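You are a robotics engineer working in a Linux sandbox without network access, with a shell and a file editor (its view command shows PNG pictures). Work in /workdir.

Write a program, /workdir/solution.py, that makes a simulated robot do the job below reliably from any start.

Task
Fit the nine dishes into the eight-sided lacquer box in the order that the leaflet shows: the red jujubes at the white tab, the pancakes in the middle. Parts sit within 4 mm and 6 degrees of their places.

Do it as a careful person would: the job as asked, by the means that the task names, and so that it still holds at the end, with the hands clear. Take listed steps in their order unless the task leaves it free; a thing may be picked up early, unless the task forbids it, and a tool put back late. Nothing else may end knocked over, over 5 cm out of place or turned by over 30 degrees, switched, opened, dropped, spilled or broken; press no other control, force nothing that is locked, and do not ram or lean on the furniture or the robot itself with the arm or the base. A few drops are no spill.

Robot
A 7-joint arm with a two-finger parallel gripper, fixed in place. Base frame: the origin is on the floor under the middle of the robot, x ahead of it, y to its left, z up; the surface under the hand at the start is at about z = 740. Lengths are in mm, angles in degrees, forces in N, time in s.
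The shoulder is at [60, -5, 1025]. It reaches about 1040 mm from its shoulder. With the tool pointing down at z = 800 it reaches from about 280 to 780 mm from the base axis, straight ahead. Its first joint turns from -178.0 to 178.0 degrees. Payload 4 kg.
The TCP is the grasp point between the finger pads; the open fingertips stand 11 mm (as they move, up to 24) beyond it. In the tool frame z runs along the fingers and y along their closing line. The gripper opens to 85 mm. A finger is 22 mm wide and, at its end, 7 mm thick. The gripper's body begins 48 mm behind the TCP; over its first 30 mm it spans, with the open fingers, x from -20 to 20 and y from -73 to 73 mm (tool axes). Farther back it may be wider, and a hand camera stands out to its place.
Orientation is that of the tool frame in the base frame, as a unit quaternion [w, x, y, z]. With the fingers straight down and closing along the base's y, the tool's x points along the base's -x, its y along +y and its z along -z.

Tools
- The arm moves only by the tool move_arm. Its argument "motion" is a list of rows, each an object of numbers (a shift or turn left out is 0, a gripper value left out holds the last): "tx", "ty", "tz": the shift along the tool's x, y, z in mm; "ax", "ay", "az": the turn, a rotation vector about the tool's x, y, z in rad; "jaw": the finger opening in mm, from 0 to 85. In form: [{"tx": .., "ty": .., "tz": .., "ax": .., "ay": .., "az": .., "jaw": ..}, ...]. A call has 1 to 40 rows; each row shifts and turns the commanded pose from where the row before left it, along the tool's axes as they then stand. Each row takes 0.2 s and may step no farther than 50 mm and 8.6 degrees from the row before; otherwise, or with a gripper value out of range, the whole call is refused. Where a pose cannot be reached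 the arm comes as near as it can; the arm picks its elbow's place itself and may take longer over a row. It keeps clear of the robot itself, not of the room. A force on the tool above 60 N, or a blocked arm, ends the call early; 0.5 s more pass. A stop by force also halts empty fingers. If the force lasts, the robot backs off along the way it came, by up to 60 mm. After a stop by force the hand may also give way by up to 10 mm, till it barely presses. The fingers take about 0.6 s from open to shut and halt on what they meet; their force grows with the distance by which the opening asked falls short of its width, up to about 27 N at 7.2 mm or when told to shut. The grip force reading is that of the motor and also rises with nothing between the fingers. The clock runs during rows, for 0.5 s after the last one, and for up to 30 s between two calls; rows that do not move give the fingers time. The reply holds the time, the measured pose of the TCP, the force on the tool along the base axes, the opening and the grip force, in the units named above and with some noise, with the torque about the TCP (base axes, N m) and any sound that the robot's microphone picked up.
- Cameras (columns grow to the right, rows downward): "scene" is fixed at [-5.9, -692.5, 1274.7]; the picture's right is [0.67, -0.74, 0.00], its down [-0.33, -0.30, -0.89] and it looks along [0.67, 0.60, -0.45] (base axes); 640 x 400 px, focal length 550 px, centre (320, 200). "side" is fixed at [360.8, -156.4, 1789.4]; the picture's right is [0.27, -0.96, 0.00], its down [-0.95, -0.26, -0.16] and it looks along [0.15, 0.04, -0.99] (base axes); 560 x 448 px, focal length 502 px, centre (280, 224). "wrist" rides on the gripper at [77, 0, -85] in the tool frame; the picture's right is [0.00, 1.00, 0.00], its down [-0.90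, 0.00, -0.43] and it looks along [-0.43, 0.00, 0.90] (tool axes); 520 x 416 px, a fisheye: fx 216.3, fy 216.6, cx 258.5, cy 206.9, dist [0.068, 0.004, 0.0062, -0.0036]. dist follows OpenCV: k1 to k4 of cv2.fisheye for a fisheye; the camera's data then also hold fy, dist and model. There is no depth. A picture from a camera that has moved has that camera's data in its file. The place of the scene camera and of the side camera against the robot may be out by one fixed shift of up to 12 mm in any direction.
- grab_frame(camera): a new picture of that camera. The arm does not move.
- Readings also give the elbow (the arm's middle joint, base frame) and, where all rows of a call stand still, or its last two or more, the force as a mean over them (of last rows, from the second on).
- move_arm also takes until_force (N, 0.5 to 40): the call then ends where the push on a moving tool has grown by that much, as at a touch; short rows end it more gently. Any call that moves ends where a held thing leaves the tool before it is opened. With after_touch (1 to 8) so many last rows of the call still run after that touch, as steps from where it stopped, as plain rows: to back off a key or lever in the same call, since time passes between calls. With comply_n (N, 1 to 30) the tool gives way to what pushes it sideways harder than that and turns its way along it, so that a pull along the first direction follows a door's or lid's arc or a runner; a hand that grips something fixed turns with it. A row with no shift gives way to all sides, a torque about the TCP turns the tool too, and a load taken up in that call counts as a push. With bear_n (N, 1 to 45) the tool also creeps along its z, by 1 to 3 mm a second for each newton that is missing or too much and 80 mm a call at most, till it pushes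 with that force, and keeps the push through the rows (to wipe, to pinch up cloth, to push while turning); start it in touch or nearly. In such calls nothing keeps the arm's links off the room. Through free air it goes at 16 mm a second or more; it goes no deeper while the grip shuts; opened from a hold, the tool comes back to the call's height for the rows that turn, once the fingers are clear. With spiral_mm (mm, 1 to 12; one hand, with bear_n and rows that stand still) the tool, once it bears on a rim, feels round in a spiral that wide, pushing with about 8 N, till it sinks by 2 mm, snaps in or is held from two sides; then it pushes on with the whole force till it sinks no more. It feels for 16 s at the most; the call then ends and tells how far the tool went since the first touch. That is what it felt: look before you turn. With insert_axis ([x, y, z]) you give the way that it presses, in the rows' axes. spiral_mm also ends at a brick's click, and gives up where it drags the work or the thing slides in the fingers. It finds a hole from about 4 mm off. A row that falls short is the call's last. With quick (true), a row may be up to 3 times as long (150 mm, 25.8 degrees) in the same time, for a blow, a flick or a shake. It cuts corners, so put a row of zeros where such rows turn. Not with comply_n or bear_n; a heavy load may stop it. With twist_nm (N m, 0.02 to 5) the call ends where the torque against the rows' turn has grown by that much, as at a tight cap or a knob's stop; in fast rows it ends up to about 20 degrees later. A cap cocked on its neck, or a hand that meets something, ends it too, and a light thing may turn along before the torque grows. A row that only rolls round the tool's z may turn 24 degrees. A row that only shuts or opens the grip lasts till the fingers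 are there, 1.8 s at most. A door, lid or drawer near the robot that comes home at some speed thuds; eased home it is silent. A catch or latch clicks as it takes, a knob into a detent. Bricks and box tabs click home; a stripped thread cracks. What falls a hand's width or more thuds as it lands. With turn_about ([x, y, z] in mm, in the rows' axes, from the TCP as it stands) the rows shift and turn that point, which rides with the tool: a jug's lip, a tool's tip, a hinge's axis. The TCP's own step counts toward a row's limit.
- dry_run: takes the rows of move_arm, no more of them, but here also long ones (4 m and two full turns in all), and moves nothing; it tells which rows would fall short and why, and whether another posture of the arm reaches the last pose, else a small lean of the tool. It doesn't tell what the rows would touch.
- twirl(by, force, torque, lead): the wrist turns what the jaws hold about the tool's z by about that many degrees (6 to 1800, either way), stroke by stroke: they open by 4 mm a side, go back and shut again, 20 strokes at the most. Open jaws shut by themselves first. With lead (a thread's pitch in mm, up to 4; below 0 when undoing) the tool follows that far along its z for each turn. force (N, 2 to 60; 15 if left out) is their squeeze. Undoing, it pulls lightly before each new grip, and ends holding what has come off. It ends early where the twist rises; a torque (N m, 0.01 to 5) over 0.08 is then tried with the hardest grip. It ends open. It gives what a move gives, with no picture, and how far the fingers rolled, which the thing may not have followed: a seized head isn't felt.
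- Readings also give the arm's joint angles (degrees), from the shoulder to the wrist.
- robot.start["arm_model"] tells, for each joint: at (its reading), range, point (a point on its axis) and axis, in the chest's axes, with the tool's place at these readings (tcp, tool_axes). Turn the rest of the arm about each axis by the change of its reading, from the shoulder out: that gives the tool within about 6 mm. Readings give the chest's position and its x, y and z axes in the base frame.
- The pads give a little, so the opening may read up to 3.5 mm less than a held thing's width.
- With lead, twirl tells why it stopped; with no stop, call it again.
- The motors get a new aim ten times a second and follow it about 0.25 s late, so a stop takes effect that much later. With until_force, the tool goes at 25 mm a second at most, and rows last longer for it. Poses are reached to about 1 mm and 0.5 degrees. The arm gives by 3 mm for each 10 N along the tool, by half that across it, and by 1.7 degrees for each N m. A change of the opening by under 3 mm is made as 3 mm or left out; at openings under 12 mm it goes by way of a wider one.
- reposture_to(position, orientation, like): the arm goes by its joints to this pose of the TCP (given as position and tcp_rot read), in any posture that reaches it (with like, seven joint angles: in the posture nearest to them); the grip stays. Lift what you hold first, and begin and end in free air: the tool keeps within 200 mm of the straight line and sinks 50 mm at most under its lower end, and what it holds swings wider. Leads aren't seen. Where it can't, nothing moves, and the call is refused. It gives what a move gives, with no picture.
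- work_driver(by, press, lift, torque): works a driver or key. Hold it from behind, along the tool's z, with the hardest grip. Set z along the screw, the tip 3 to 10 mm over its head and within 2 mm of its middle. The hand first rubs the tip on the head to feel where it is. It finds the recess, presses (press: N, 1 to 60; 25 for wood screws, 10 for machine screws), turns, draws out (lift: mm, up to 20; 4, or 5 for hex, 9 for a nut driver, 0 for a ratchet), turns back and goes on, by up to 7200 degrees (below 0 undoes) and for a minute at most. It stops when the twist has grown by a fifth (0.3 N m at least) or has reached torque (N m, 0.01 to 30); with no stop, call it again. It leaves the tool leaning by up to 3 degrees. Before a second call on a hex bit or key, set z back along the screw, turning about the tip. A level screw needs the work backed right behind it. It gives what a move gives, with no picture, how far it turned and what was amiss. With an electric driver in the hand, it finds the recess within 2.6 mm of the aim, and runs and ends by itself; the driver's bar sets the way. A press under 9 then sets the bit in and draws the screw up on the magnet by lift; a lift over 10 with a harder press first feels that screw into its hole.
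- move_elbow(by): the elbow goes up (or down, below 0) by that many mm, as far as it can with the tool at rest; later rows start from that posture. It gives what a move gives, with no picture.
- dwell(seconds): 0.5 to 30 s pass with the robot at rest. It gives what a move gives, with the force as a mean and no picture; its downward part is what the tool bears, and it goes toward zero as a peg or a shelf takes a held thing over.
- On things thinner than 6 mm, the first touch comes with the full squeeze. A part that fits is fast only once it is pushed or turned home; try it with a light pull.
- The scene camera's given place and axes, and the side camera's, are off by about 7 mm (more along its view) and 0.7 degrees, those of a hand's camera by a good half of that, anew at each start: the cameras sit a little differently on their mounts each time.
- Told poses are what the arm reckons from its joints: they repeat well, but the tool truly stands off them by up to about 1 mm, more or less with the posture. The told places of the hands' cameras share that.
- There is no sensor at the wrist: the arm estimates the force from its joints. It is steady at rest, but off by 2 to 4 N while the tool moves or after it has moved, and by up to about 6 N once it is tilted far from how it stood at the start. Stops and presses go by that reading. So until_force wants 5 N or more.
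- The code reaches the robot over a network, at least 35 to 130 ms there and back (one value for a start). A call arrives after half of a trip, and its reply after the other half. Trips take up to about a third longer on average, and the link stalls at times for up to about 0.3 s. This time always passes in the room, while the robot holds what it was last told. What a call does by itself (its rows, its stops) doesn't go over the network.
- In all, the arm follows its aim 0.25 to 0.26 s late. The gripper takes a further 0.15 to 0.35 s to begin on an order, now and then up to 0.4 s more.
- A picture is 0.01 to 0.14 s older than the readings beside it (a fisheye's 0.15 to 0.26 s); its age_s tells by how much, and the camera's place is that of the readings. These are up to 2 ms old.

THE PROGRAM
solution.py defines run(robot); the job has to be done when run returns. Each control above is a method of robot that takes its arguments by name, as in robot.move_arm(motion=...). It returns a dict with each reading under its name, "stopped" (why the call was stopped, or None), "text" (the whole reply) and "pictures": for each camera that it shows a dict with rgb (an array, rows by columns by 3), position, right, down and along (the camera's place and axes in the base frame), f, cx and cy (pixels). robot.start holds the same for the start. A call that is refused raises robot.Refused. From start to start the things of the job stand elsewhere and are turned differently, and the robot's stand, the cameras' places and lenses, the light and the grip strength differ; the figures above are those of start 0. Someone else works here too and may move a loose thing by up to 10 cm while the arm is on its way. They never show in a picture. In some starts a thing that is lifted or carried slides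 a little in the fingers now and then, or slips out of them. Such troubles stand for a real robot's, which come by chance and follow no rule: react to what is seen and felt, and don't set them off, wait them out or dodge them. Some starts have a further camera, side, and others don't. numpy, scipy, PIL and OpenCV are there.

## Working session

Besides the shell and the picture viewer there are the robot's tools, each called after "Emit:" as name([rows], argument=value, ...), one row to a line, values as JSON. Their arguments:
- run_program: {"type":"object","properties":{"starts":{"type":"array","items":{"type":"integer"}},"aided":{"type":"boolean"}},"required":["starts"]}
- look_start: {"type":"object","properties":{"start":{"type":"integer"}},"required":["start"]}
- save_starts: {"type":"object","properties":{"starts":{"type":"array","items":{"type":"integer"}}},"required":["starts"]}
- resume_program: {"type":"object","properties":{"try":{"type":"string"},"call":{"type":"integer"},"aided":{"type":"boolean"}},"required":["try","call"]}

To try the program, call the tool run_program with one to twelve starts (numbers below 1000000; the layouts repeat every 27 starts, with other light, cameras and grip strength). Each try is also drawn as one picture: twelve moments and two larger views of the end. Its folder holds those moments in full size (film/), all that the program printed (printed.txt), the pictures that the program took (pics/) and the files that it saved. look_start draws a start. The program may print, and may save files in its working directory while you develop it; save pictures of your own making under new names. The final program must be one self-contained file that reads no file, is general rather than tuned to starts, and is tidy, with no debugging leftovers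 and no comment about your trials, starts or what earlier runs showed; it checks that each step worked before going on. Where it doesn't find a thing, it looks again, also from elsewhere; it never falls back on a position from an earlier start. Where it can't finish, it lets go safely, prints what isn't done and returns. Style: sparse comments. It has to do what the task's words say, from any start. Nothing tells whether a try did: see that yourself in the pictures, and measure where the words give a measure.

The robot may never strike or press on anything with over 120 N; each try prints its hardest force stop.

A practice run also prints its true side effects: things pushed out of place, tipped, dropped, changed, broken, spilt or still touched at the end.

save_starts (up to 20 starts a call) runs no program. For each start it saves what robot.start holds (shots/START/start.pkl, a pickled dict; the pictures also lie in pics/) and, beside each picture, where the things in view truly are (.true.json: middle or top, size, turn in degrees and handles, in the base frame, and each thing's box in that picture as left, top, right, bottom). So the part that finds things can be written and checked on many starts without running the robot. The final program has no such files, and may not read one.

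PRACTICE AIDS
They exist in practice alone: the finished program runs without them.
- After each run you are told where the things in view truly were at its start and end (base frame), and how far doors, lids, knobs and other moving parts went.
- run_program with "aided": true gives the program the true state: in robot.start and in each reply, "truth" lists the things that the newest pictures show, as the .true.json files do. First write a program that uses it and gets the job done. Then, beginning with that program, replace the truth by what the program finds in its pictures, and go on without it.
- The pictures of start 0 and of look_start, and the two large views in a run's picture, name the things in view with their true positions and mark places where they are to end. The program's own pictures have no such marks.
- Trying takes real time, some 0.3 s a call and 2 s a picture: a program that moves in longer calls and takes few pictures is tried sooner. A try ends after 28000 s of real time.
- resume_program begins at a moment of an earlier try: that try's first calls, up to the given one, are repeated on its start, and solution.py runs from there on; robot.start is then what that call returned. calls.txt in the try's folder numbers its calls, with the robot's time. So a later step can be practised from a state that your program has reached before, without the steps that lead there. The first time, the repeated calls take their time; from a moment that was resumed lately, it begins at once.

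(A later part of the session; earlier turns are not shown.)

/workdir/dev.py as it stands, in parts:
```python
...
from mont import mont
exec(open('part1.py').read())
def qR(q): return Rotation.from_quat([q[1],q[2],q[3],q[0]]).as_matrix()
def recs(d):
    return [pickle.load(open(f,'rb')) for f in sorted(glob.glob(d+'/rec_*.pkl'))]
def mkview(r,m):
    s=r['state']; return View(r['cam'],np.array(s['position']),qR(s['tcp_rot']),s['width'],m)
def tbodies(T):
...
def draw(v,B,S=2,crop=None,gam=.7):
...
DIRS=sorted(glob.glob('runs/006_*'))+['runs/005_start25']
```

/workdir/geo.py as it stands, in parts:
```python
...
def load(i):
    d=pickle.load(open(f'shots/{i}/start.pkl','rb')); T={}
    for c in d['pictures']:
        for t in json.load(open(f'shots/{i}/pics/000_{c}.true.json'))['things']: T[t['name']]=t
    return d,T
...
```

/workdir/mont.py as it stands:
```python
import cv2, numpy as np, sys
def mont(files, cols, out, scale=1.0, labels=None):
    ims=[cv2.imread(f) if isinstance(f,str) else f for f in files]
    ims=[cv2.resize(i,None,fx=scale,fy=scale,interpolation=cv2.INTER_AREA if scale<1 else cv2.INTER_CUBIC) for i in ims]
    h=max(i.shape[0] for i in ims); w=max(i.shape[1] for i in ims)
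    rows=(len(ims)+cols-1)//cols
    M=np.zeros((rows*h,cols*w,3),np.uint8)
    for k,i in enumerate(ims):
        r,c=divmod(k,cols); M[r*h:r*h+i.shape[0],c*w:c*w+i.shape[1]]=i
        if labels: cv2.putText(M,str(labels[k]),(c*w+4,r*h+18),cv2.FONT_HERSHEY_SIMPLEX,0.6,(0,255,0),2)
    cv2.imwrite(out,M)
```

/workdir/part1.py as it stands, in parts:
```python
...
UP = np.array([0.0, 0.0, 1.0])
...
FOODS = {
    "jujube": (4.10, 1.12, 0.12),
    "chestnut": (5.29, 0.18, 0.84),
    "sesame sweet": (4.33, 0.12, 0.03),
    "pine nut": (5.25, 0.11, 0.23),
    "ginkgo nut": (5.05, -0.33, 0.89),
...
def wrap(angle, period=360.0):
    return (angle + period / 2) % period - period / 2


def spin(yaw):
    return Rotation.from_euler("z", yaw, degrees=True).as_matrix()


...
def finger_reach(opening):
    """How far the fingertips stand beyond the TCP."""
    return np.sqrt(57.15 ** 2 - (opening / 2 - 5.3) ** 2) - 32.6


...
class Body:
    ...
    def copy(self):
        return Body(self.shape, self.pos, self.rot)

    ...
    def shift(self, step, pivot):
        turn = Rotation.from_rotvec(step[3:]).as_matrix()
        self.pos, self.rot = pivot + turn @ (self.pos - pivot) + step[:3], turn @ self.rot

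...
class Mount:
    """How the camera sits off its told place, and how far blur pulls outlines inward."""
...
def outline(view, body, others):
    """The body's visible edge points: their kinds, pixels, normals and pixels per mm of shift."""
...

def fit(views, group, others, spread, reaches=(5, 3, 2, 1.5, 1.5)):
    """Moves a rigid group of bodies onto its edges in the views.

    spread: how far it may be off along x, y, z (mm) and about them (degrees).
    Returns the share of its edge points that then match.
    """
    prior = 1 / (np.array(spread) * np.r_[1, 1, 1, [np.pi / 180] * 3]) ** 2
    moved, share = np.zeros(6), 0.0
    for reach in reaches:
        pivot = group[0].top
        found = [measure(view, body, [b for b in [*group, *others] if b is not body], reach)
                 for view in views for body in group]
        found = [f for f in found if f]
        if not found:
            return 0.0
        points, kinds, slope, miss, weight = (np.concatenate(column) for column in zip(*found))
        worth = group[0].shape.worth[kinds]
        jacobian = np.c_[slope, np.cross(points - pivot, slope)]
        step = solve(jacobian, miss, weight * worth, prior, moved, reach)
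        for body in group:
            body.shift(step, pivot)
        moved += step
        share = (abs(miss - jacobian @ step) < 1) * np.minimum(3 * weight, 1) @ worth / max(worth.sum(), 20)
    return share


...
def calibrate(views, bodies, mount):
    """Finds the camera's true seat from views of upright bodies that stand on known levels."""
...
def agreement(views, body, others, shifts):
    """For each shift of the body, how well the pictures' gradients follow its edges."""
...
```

View /workdir/v/a.png

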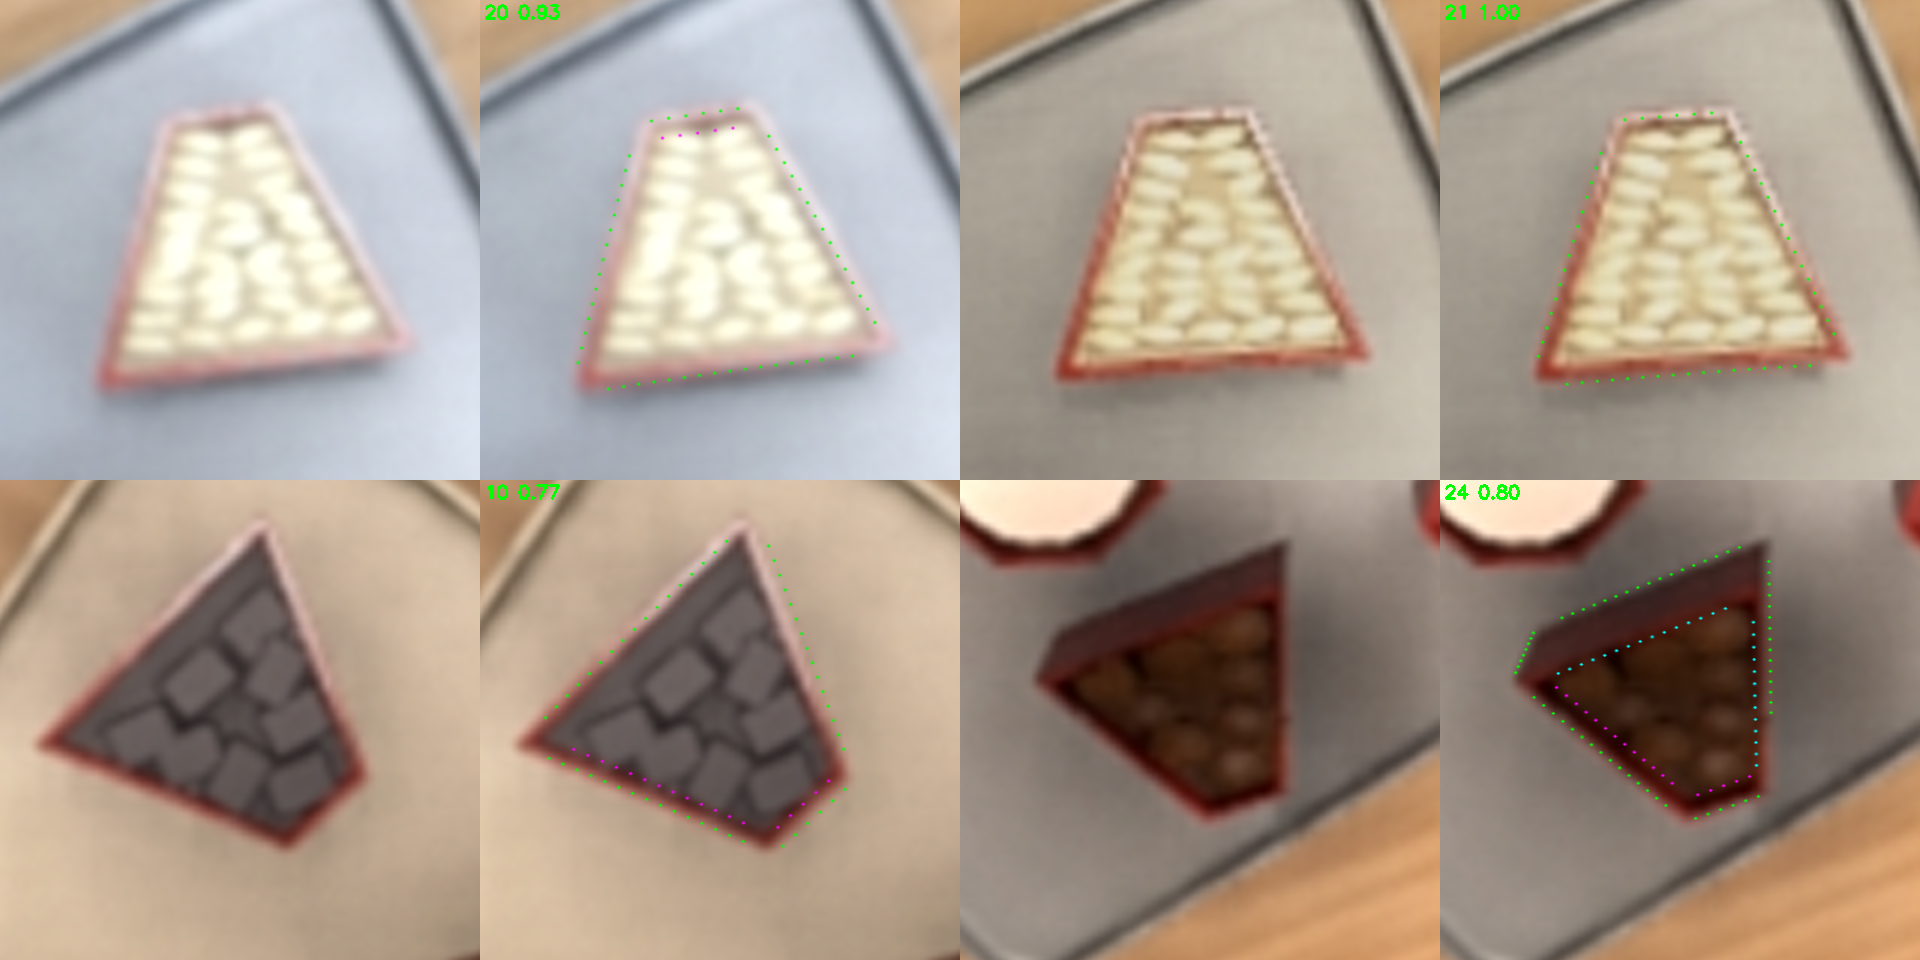

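```bash
cd /workdir && python3 - <<'EOF'
s=open('part1.py').read()
s=s.replace('''def fit(views, group, others, spread, reaches=(5, 3, 2, 1.5, 1.5)):''','''def fit(views, group, others, spread, reaches=(5, 3, 2, 1.5, 1.5), axes=np.eye(3)):''')
s=s.replace("spread: how far it may be off along x, y, z (mm) and about them (degrees).","spread: how far it may be off along the axes (mm) and about them (degrees).")
s=s.replace("jacobian = np.c_[slope, np.cross(points - pivot, slope)]\n","jacobian = np.c_[slope @ axes, np.cross(points - pivot, slope) @ axes]\n")
s=s.replace("            body.shift(step, pivot)\n","            body.shift(np.r_[axes @ step[:3], axes @ step[3:]], pivot)\n")
open('part1.py','w').write(s)
EOF
cat > t6.py <<'EOF'
exec(open('dev.py').read())
np.set_printoptions(precision=2,suppress=True,linewidth=200)
rng=np.random.default_rng(0)
out={k:[] for k in ('hover','lift','over','box','after')}
def err(b,t,R): return np.r_[(b.top-t.top)@R,wrap(b.yaw-t.yaw,b.shape.period),b.tilt]
for d in DIRS:
    R=recs(d); m=Mount(); T0=tbodies(R[9]['truth']); V=[mkview(r,m) for r in R[:10]]
    B={k:b.copy() for k,b in T0.items()}
    calibrate(V,[B['box']],m); calibrate(V,list(B.values()),m)
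    off=B['box'].pos-T0['box'].pos; rows={k:[] for k in out}
    for r in R[10:]:
        tag,_,n=r['tag'].partition(' ')
        if tag not in out: continue
        v=mkview(r,m); T=tbodies(r['truth']); oth=[T[k] for k in T if k!=n]
        b=T[n].copy()
        if tag=='hover':
            b.shift(np.r_[rng.normal(0,1.5,2),0,0,0,rng.normal(0,.03)],b.pos); s=fit([v],[b],oth,(5,5,.5,.1,.1,5))
        elif tag in('lift','over'):
            if r['state']['width']<40: continue
            w=r['state']['width']; depth=15 if n!='pancake' else 12
            b.pos=v.tool_pos-UP*(finger_reach(56 if depth==15 else 59)-depth+b.shape.height)
            b.rot=spin(np.degrees(np.arctan2(v.tool_rot[1,0],v.tool_rot[0,0]))+b.shape.period/(2 if depth==15 else 1)*round((b.yaw-np.degrees(np.arctan2(v.tool_rot[1,0],v.tool_rot[0,0])))/(b.shape.period/(2 if depth==15 else 1))))
            sh=np.array([[x,0,z] for x in range(-3,4) for z in range(-3,15)],float)@v.tool_rot.T
            b.pos+=sh[agreement([v],b,[],sh).argmax()]
            s=fit([v],[b],[],(1.5,.5,3,.3,1.5,.3),(3,2,1.5,1.5),v.tool_rot)
            if tag=='over':
                bx=T['box'].copy(); bx.shift(np.r_[rng.normal(0,1.5,2),0,0,0,rng.normal(0,.02)],bx.pos)
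                sb=fit([v],[bx],[T[k] for k in FOODS if k!=n]+[b],(3,3,.3,.05,.05,2))
                f=outline(v,bx,[T[k] for k in FOODS])
                rows['box'].append(np.r_[err(bx,T['box'],v.tool_rot)-np.r_[off@v.tool_rot,0,0],sb,list(FOODS).index(n)])
        else:
            b.shift(np.r_[rng.normal(0,1,2),0,0,0,rng.normal(0,.02)],b.pos); s=fit([v],[b],oth,(3,3,.5,.1,.1,3),(3,2,1.5,1.5))
        rows[tag].append(np.r_[err(b,T[n],v.tool_rot)-np.r_[off@v.tool_rot,0,0],s,list(FOODS).index(n)])
    for k in rows: out[k]+=[np.r_[x,int(d.split('start')[1])] for x in rows[k]]
    print(d[9:],*[f"{k} {np.mean(rows[k],0)[:3]}" for k in rows])
for k,a in out.items():
    a=np.array(a); print(k,'mean',a.mean(0)[:6],'std',a.std(0)[:6],'minshare',np.sort(a[:,5])[:6])
    print(a[(abs(a[:,:2]).max(1)>2)|(abs(a[:,2])>2.5)|(abs(a[:,3])>2)|(a[:,4]>3)|(a[:,5]<.5)])
EOF
python3 t6.py
```

```text
start10 hover [ 0.17 -0.13 -0.3 ] lift [ 0.45 -0.14 -0.58] over [ 0.59 -0.17 -0.  ] box [-0.2   0.31 -0.14] after [ 0.82 -0.03 -0.05]
start11 hover [ 0.28 -0.16 -0.3 ] lift [ 0.25 -0.31 -0.33] over [-0.12  0.1   0.17] box [ 0.02  0.29 -0.11] after [ 0.16 -0.55 -0.11]
start19 hover [ 0.17  0.   -0.17] lift [ 0.06  0.07 -0.05] over [ 0.24 -0.27  0.95] box [ 0.18  0.08 -0.07] after [ 1.01 -0.92 -0.03]
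start20 hover [ 0.45  0.05 -0.02] lift [ 0.19  0.05 -0.41] over [ 0.75 -0.03  0.15] box [ 0.13  0.54 -0.1 ] after [ 1.61 -0.66 -0.05]
start21 hover [-0.12  0.17 -0.15] lift [ 0.01  0.15 -0.23] over [0.56 0.41 0.21] box [-0.01  0.07 -0.09] after [1.3  0.74 0.02]
start22 hover [-0.18 -0.18 -0.16] lift [-0.45 -0.49  0.19] over [-0.46 -0.1   0.72] box [-0.7   0.45 -0.12] after [ 0.9  -0.58  0.08]
start24 hover [ 0.19 -0.05 -0.18] lift [-0.11 -0.1  -0.32] over [ 0.29 -0.08  0.14] box [-0.09  0.08 -0.05] after [ 0.76 -0.2  -0.11]
start8 hover [-0.38  0.   -0.29] lift [-0.18 -0.07 -0.5 ] over [-0.31  0.32  1.32] box [ 0.06  0.44 -0.1 ] after [1.55 0.05 0.01]
start25 hover [ 0.27  0.2  -0.12] lift [ 0.01  0.33 -0.58] over [-0.05 -0.12  0.42] box [ 0.19  0.6  -0.04] after [ 1.28 -0.01 -0.01]
hover mean [ 0.1  -0.01 -0.19 -0.09  0.    0.94] std [0.55 0.42 0.15 0.53 0.   0.06] minshare [0.63 0.71 0.71 0.77 0.86 0.87]
[[-0.79  0.06 -0.05 -2.95  0.    0.71  0.   22.  ]
 [ 2.19  0.45  0.01 -1.79  0.    0.77  0.   25.  ]]
lift mean [ 0.03 -0.06 -0.31 -0.03  0.33  0.93] std [0.6  0.67 0.87 0.27 0.2  0.08] minshare [0.25 0.81 0.85 0.87 0.88 0.88]
[[ 1.54 -4.05 -4.38 -0.89  0.14  0.25  8.   11.  ]
 [-0.88 -0.77  3.06  0.01  0.37  0.93  5.   19.  ]
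 [-0.66 -1.08  2.69  0.31  0.15  0.81  5.   22.  ]]
over mean [ 0.17  0.01  0.46 -0.07  0.39  0.86] std [1.63 0.56 1.62 0.26 0.27 0.08] minshare [0.61 0.63 0.7  0.71 0.71 0.71]
[[ 2.02  0.65 -1.04 -0.09  0.67  0.71  7.   10.  ]
 [ 4.45 -0.68 -2.27 -0.41  0.06  0.78  8.   10.  ]
 [ 2.3   1.25 -2.71 -0.42  0.82  0.71  1.   11.  ]
 [-0.58  0.56  2.56  0.1   0.9   0.92  3.   11.  ]
 [-0.78  0.33  2.76 -0.13  0.34  0.84  3.   19.  ]
 [-1.67 -0.85  3.64 -0.75  0.64  0.86  6.   19.  ]
 [-0.62 -0.82  3.44  0.44  0.43  0.87  7.   19.  ]
 [ 5.78 -1.09 -2.19  0.07  0.8   0.91  8.   19.  ]
 [ 3.41  0.84 -1.25 -0.21  0.22  0.61  1.   20.  ]
 [-0.76  0.04  2.53 -0.5   0.77  0.71  3.   20.  ]
 [ 6.26 -0.26 -3.52 -0.29  0.31  0.74  8.   20.  ]
 [-0.81  0.68  2.63  0.22  0.72  0.86  2.   21.  ]
 [-1.36  0.33  3.24 -0.31  0.96  0.84  3.   21.  ]
 [ 5.21  0.19 -2.56 -0.11  1.09  0.75  8.   21.  ]
 [-2.61 -0.75  3.07 -0.06  0.47  0.71  3.   22.  ]
 [-2.3  -0.14  2.6  -0.82  0.88  0.84  6.   22.  ]
 [ 4.66 -0.66 -2.33  0.03  0.15  0.7   8.   22.  ]
 [ 3.31 -1.08 -0.89 -0.03  0.56  0.78  8.   24.  ]
 [-0.86  0.5   2.6  -0.14  0.19  0.85  0.   25.  ]]
box mean [-0.05  0.32 -0.09 -0.05  0.01  0.94] std [0.5  0.64 0.13 0.41 0.01 0.09] minshare [0.3  0.76 0.76 0.8  0.83 0.83]
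[[-1.07  2.33 -0.07 -0.57  0.    0.93  5.   22.  ]
 [-3.37  1.22  0.02  0.04  0.    0.3   7.   22.  ]
 [ 0.17  2.05 -0.06 -0.31  0.    0.95  5.   25.  ]]
after mean [ 1.05 -0.24 -0.03 -0.09  0.    0.77] std [1.34 1.49 0.15 0.95 0.   0.11] minshare [0.41 0.51 0.55 0.55 0.57 0.59]
[[ 2.73 -0.51  0.12 -0.4   0.    0.63  0.   10.  ]
 [-0.66 -0.85  0.01 -2.1   0.    0.55  2.   10.  ]
 [ 1.17  0.42  0.14  3.18  0.    0.76  6.   10.  ]
 [ 0.39  4.47 -0.1  -0.45  0.    0.82  7.   10.  ]
 [ 0.8  -2.61 -0.19  0.22  0.    0.67  8.   10.  ]
 [ 2.11  0.05  0.14 -0.49  0.    0.87  1.   11.  ]
 [-0.12 -4.24 -0.18  0.    0.    0.67  5.   11.  ]
 [ 2.02 -0.14 -0.06 -0.23  0.    0.87  6.   11.  ]
 [-4.16  0.34 -0.25 -0.01  0.    0.79  7.   11.  ]
 [ 2.87 -0.57  0.27 -0.69  0.    0.74  0.   19.  ]
 [-1.91 -2.35  0.08  0.91  0.    0.55  2.   19.  ]
 [ 2.08 -0.37 -0.09 -0.49  0.    0.93  4.   19.  ]
 [ 2.11 -0.68  0.02 -0.27  0.    0.91  6.   19.  ]
 [-0.64 -4.67 -0.02  0.37  0.    0.87  7.   19.  ]
 [ 3.16  1.   -0.08  1.49  0.    0.71  8.   19.  ]
 [ 2.27 -1.37  0.2  -1.5   0.    0.51  0.   20.  ]
 [ 2.41 -0.31 -0.07 -0.13  0.    0.82  1.   20.  ]
 [-0.96 -2.49 -0.08 -3.52  0.    0.62  5.   20.  ]
 [ 2.58 -0.07 -0.1  -0.56  0.    0.76  6.   20.  ]
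 [ 2.08 -0.41 -0.11 -0.15  0.01  0.83  7.   20.  ]
 [ 3.11 -0.43  0.09  0.88  0.    0.64  8.   20.  ]
 [ 2.62  0.06 -0.2  -0.43  0.    0.88  1.   21.  ]
 [ 3.5   2.47  0.16 -0.38  0.    0.73  2.   21.  ]
 [ 0.37 -3.44 -0.03 -0.14  0.    0.83  3.   21.  ]
 [ 1.29  4.8  -0.05 -0.28  0.    0.77  7.   21.  ]
 [ 0.57  2.84  0.09  0.61  0.    0.77  8.   21.  ]
 [ 2.02 -0.29 -0.09 -0.51  0.    0.78  4.   22.  ]
 [ 1.17  0.18  0.11  2.97  0.    0.74  6.   22.  ]
 [-0.17 -3.99 -0.15 -0.05  0.    0.78  7.   22.  ]
 [ 2.12 -0.1  -0.   -0.04  0.    0.78  1.   24.  ]
 [ 0.66 -1.94  0.03  0.08  0.    0.41  2.   24.  ]
 [ 2.35 -0.26 -0.1  -0.37  0.    0.89  6.   24.  ]
 [ 2.47 -0.27 -0.05 -0.06  0.    0.81  1.    8.  ]
 [ 2.08 -0.28 -0.13 -0.18  0.    0.87  4.    8.  ]
 [ 2.66  1.56  0.13  0.44  0.    0.73  5.    8.  ]
 [ 2.41  0.53 -0.05 -0.44  0.    0.8   6.    8.  ]
 [ 2.38  0.64 -0.08  0.16  0.    0.87  7.    8.  ]
 [ 0.13 -2.1   0.01  1.04  0.    0.9   8.    8.  ]
 [-0.24 -0.41  0.07 -2.4   0.    0.63  2.   25.  ]
 [ 2.85 -0.74 -0.23  0.03  0.    0.9   5.   25.  ]
 [ 3.42  2.01  0.14  0.29  0.    0.79  6.   25.  ]
 [ 0.14 -1.24 -0.03 -2.96  0.    0.59  8.   25.  ]]
```

```bash
cd /workdir && cat > t5.py <<'EOF'
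exec(open('dev.py').read())
M=pickle.load(open('mounts.pkl','rb')); ims=[];L=[]
for s,n in ((10,'rice puff'),(11,'persimmon'),(21,'sesame sweet'),(20,'jujube'),(19,'pancake'),(8,'walnut')):
    d=f'runs/006_start{s}'; R=recs(d); m=Mount(); m.offset,m.bleed=M[d]; r=[r for r in R if r['tag']=='after '+n][0]; v=mkview(r,m); T=tbodies(r['truth']); b=T[n]
    c=(b.top,60)
    ims.append(draw(v,[],4,c,.7)); L.append('')
    sh=fit([v],[b],[T[k] for k in T if k!=n],(3,3,.5,.1,.1,3),(3,2,1.5,1.5)); ims.append(draw(v,T.values(),4,c,.7)); L.append(f'{s} {sh:.2f}')
mont(ims,4,'v/a.png',1,L)
EOF
python3 t5.py
```

```text
(no output)
```

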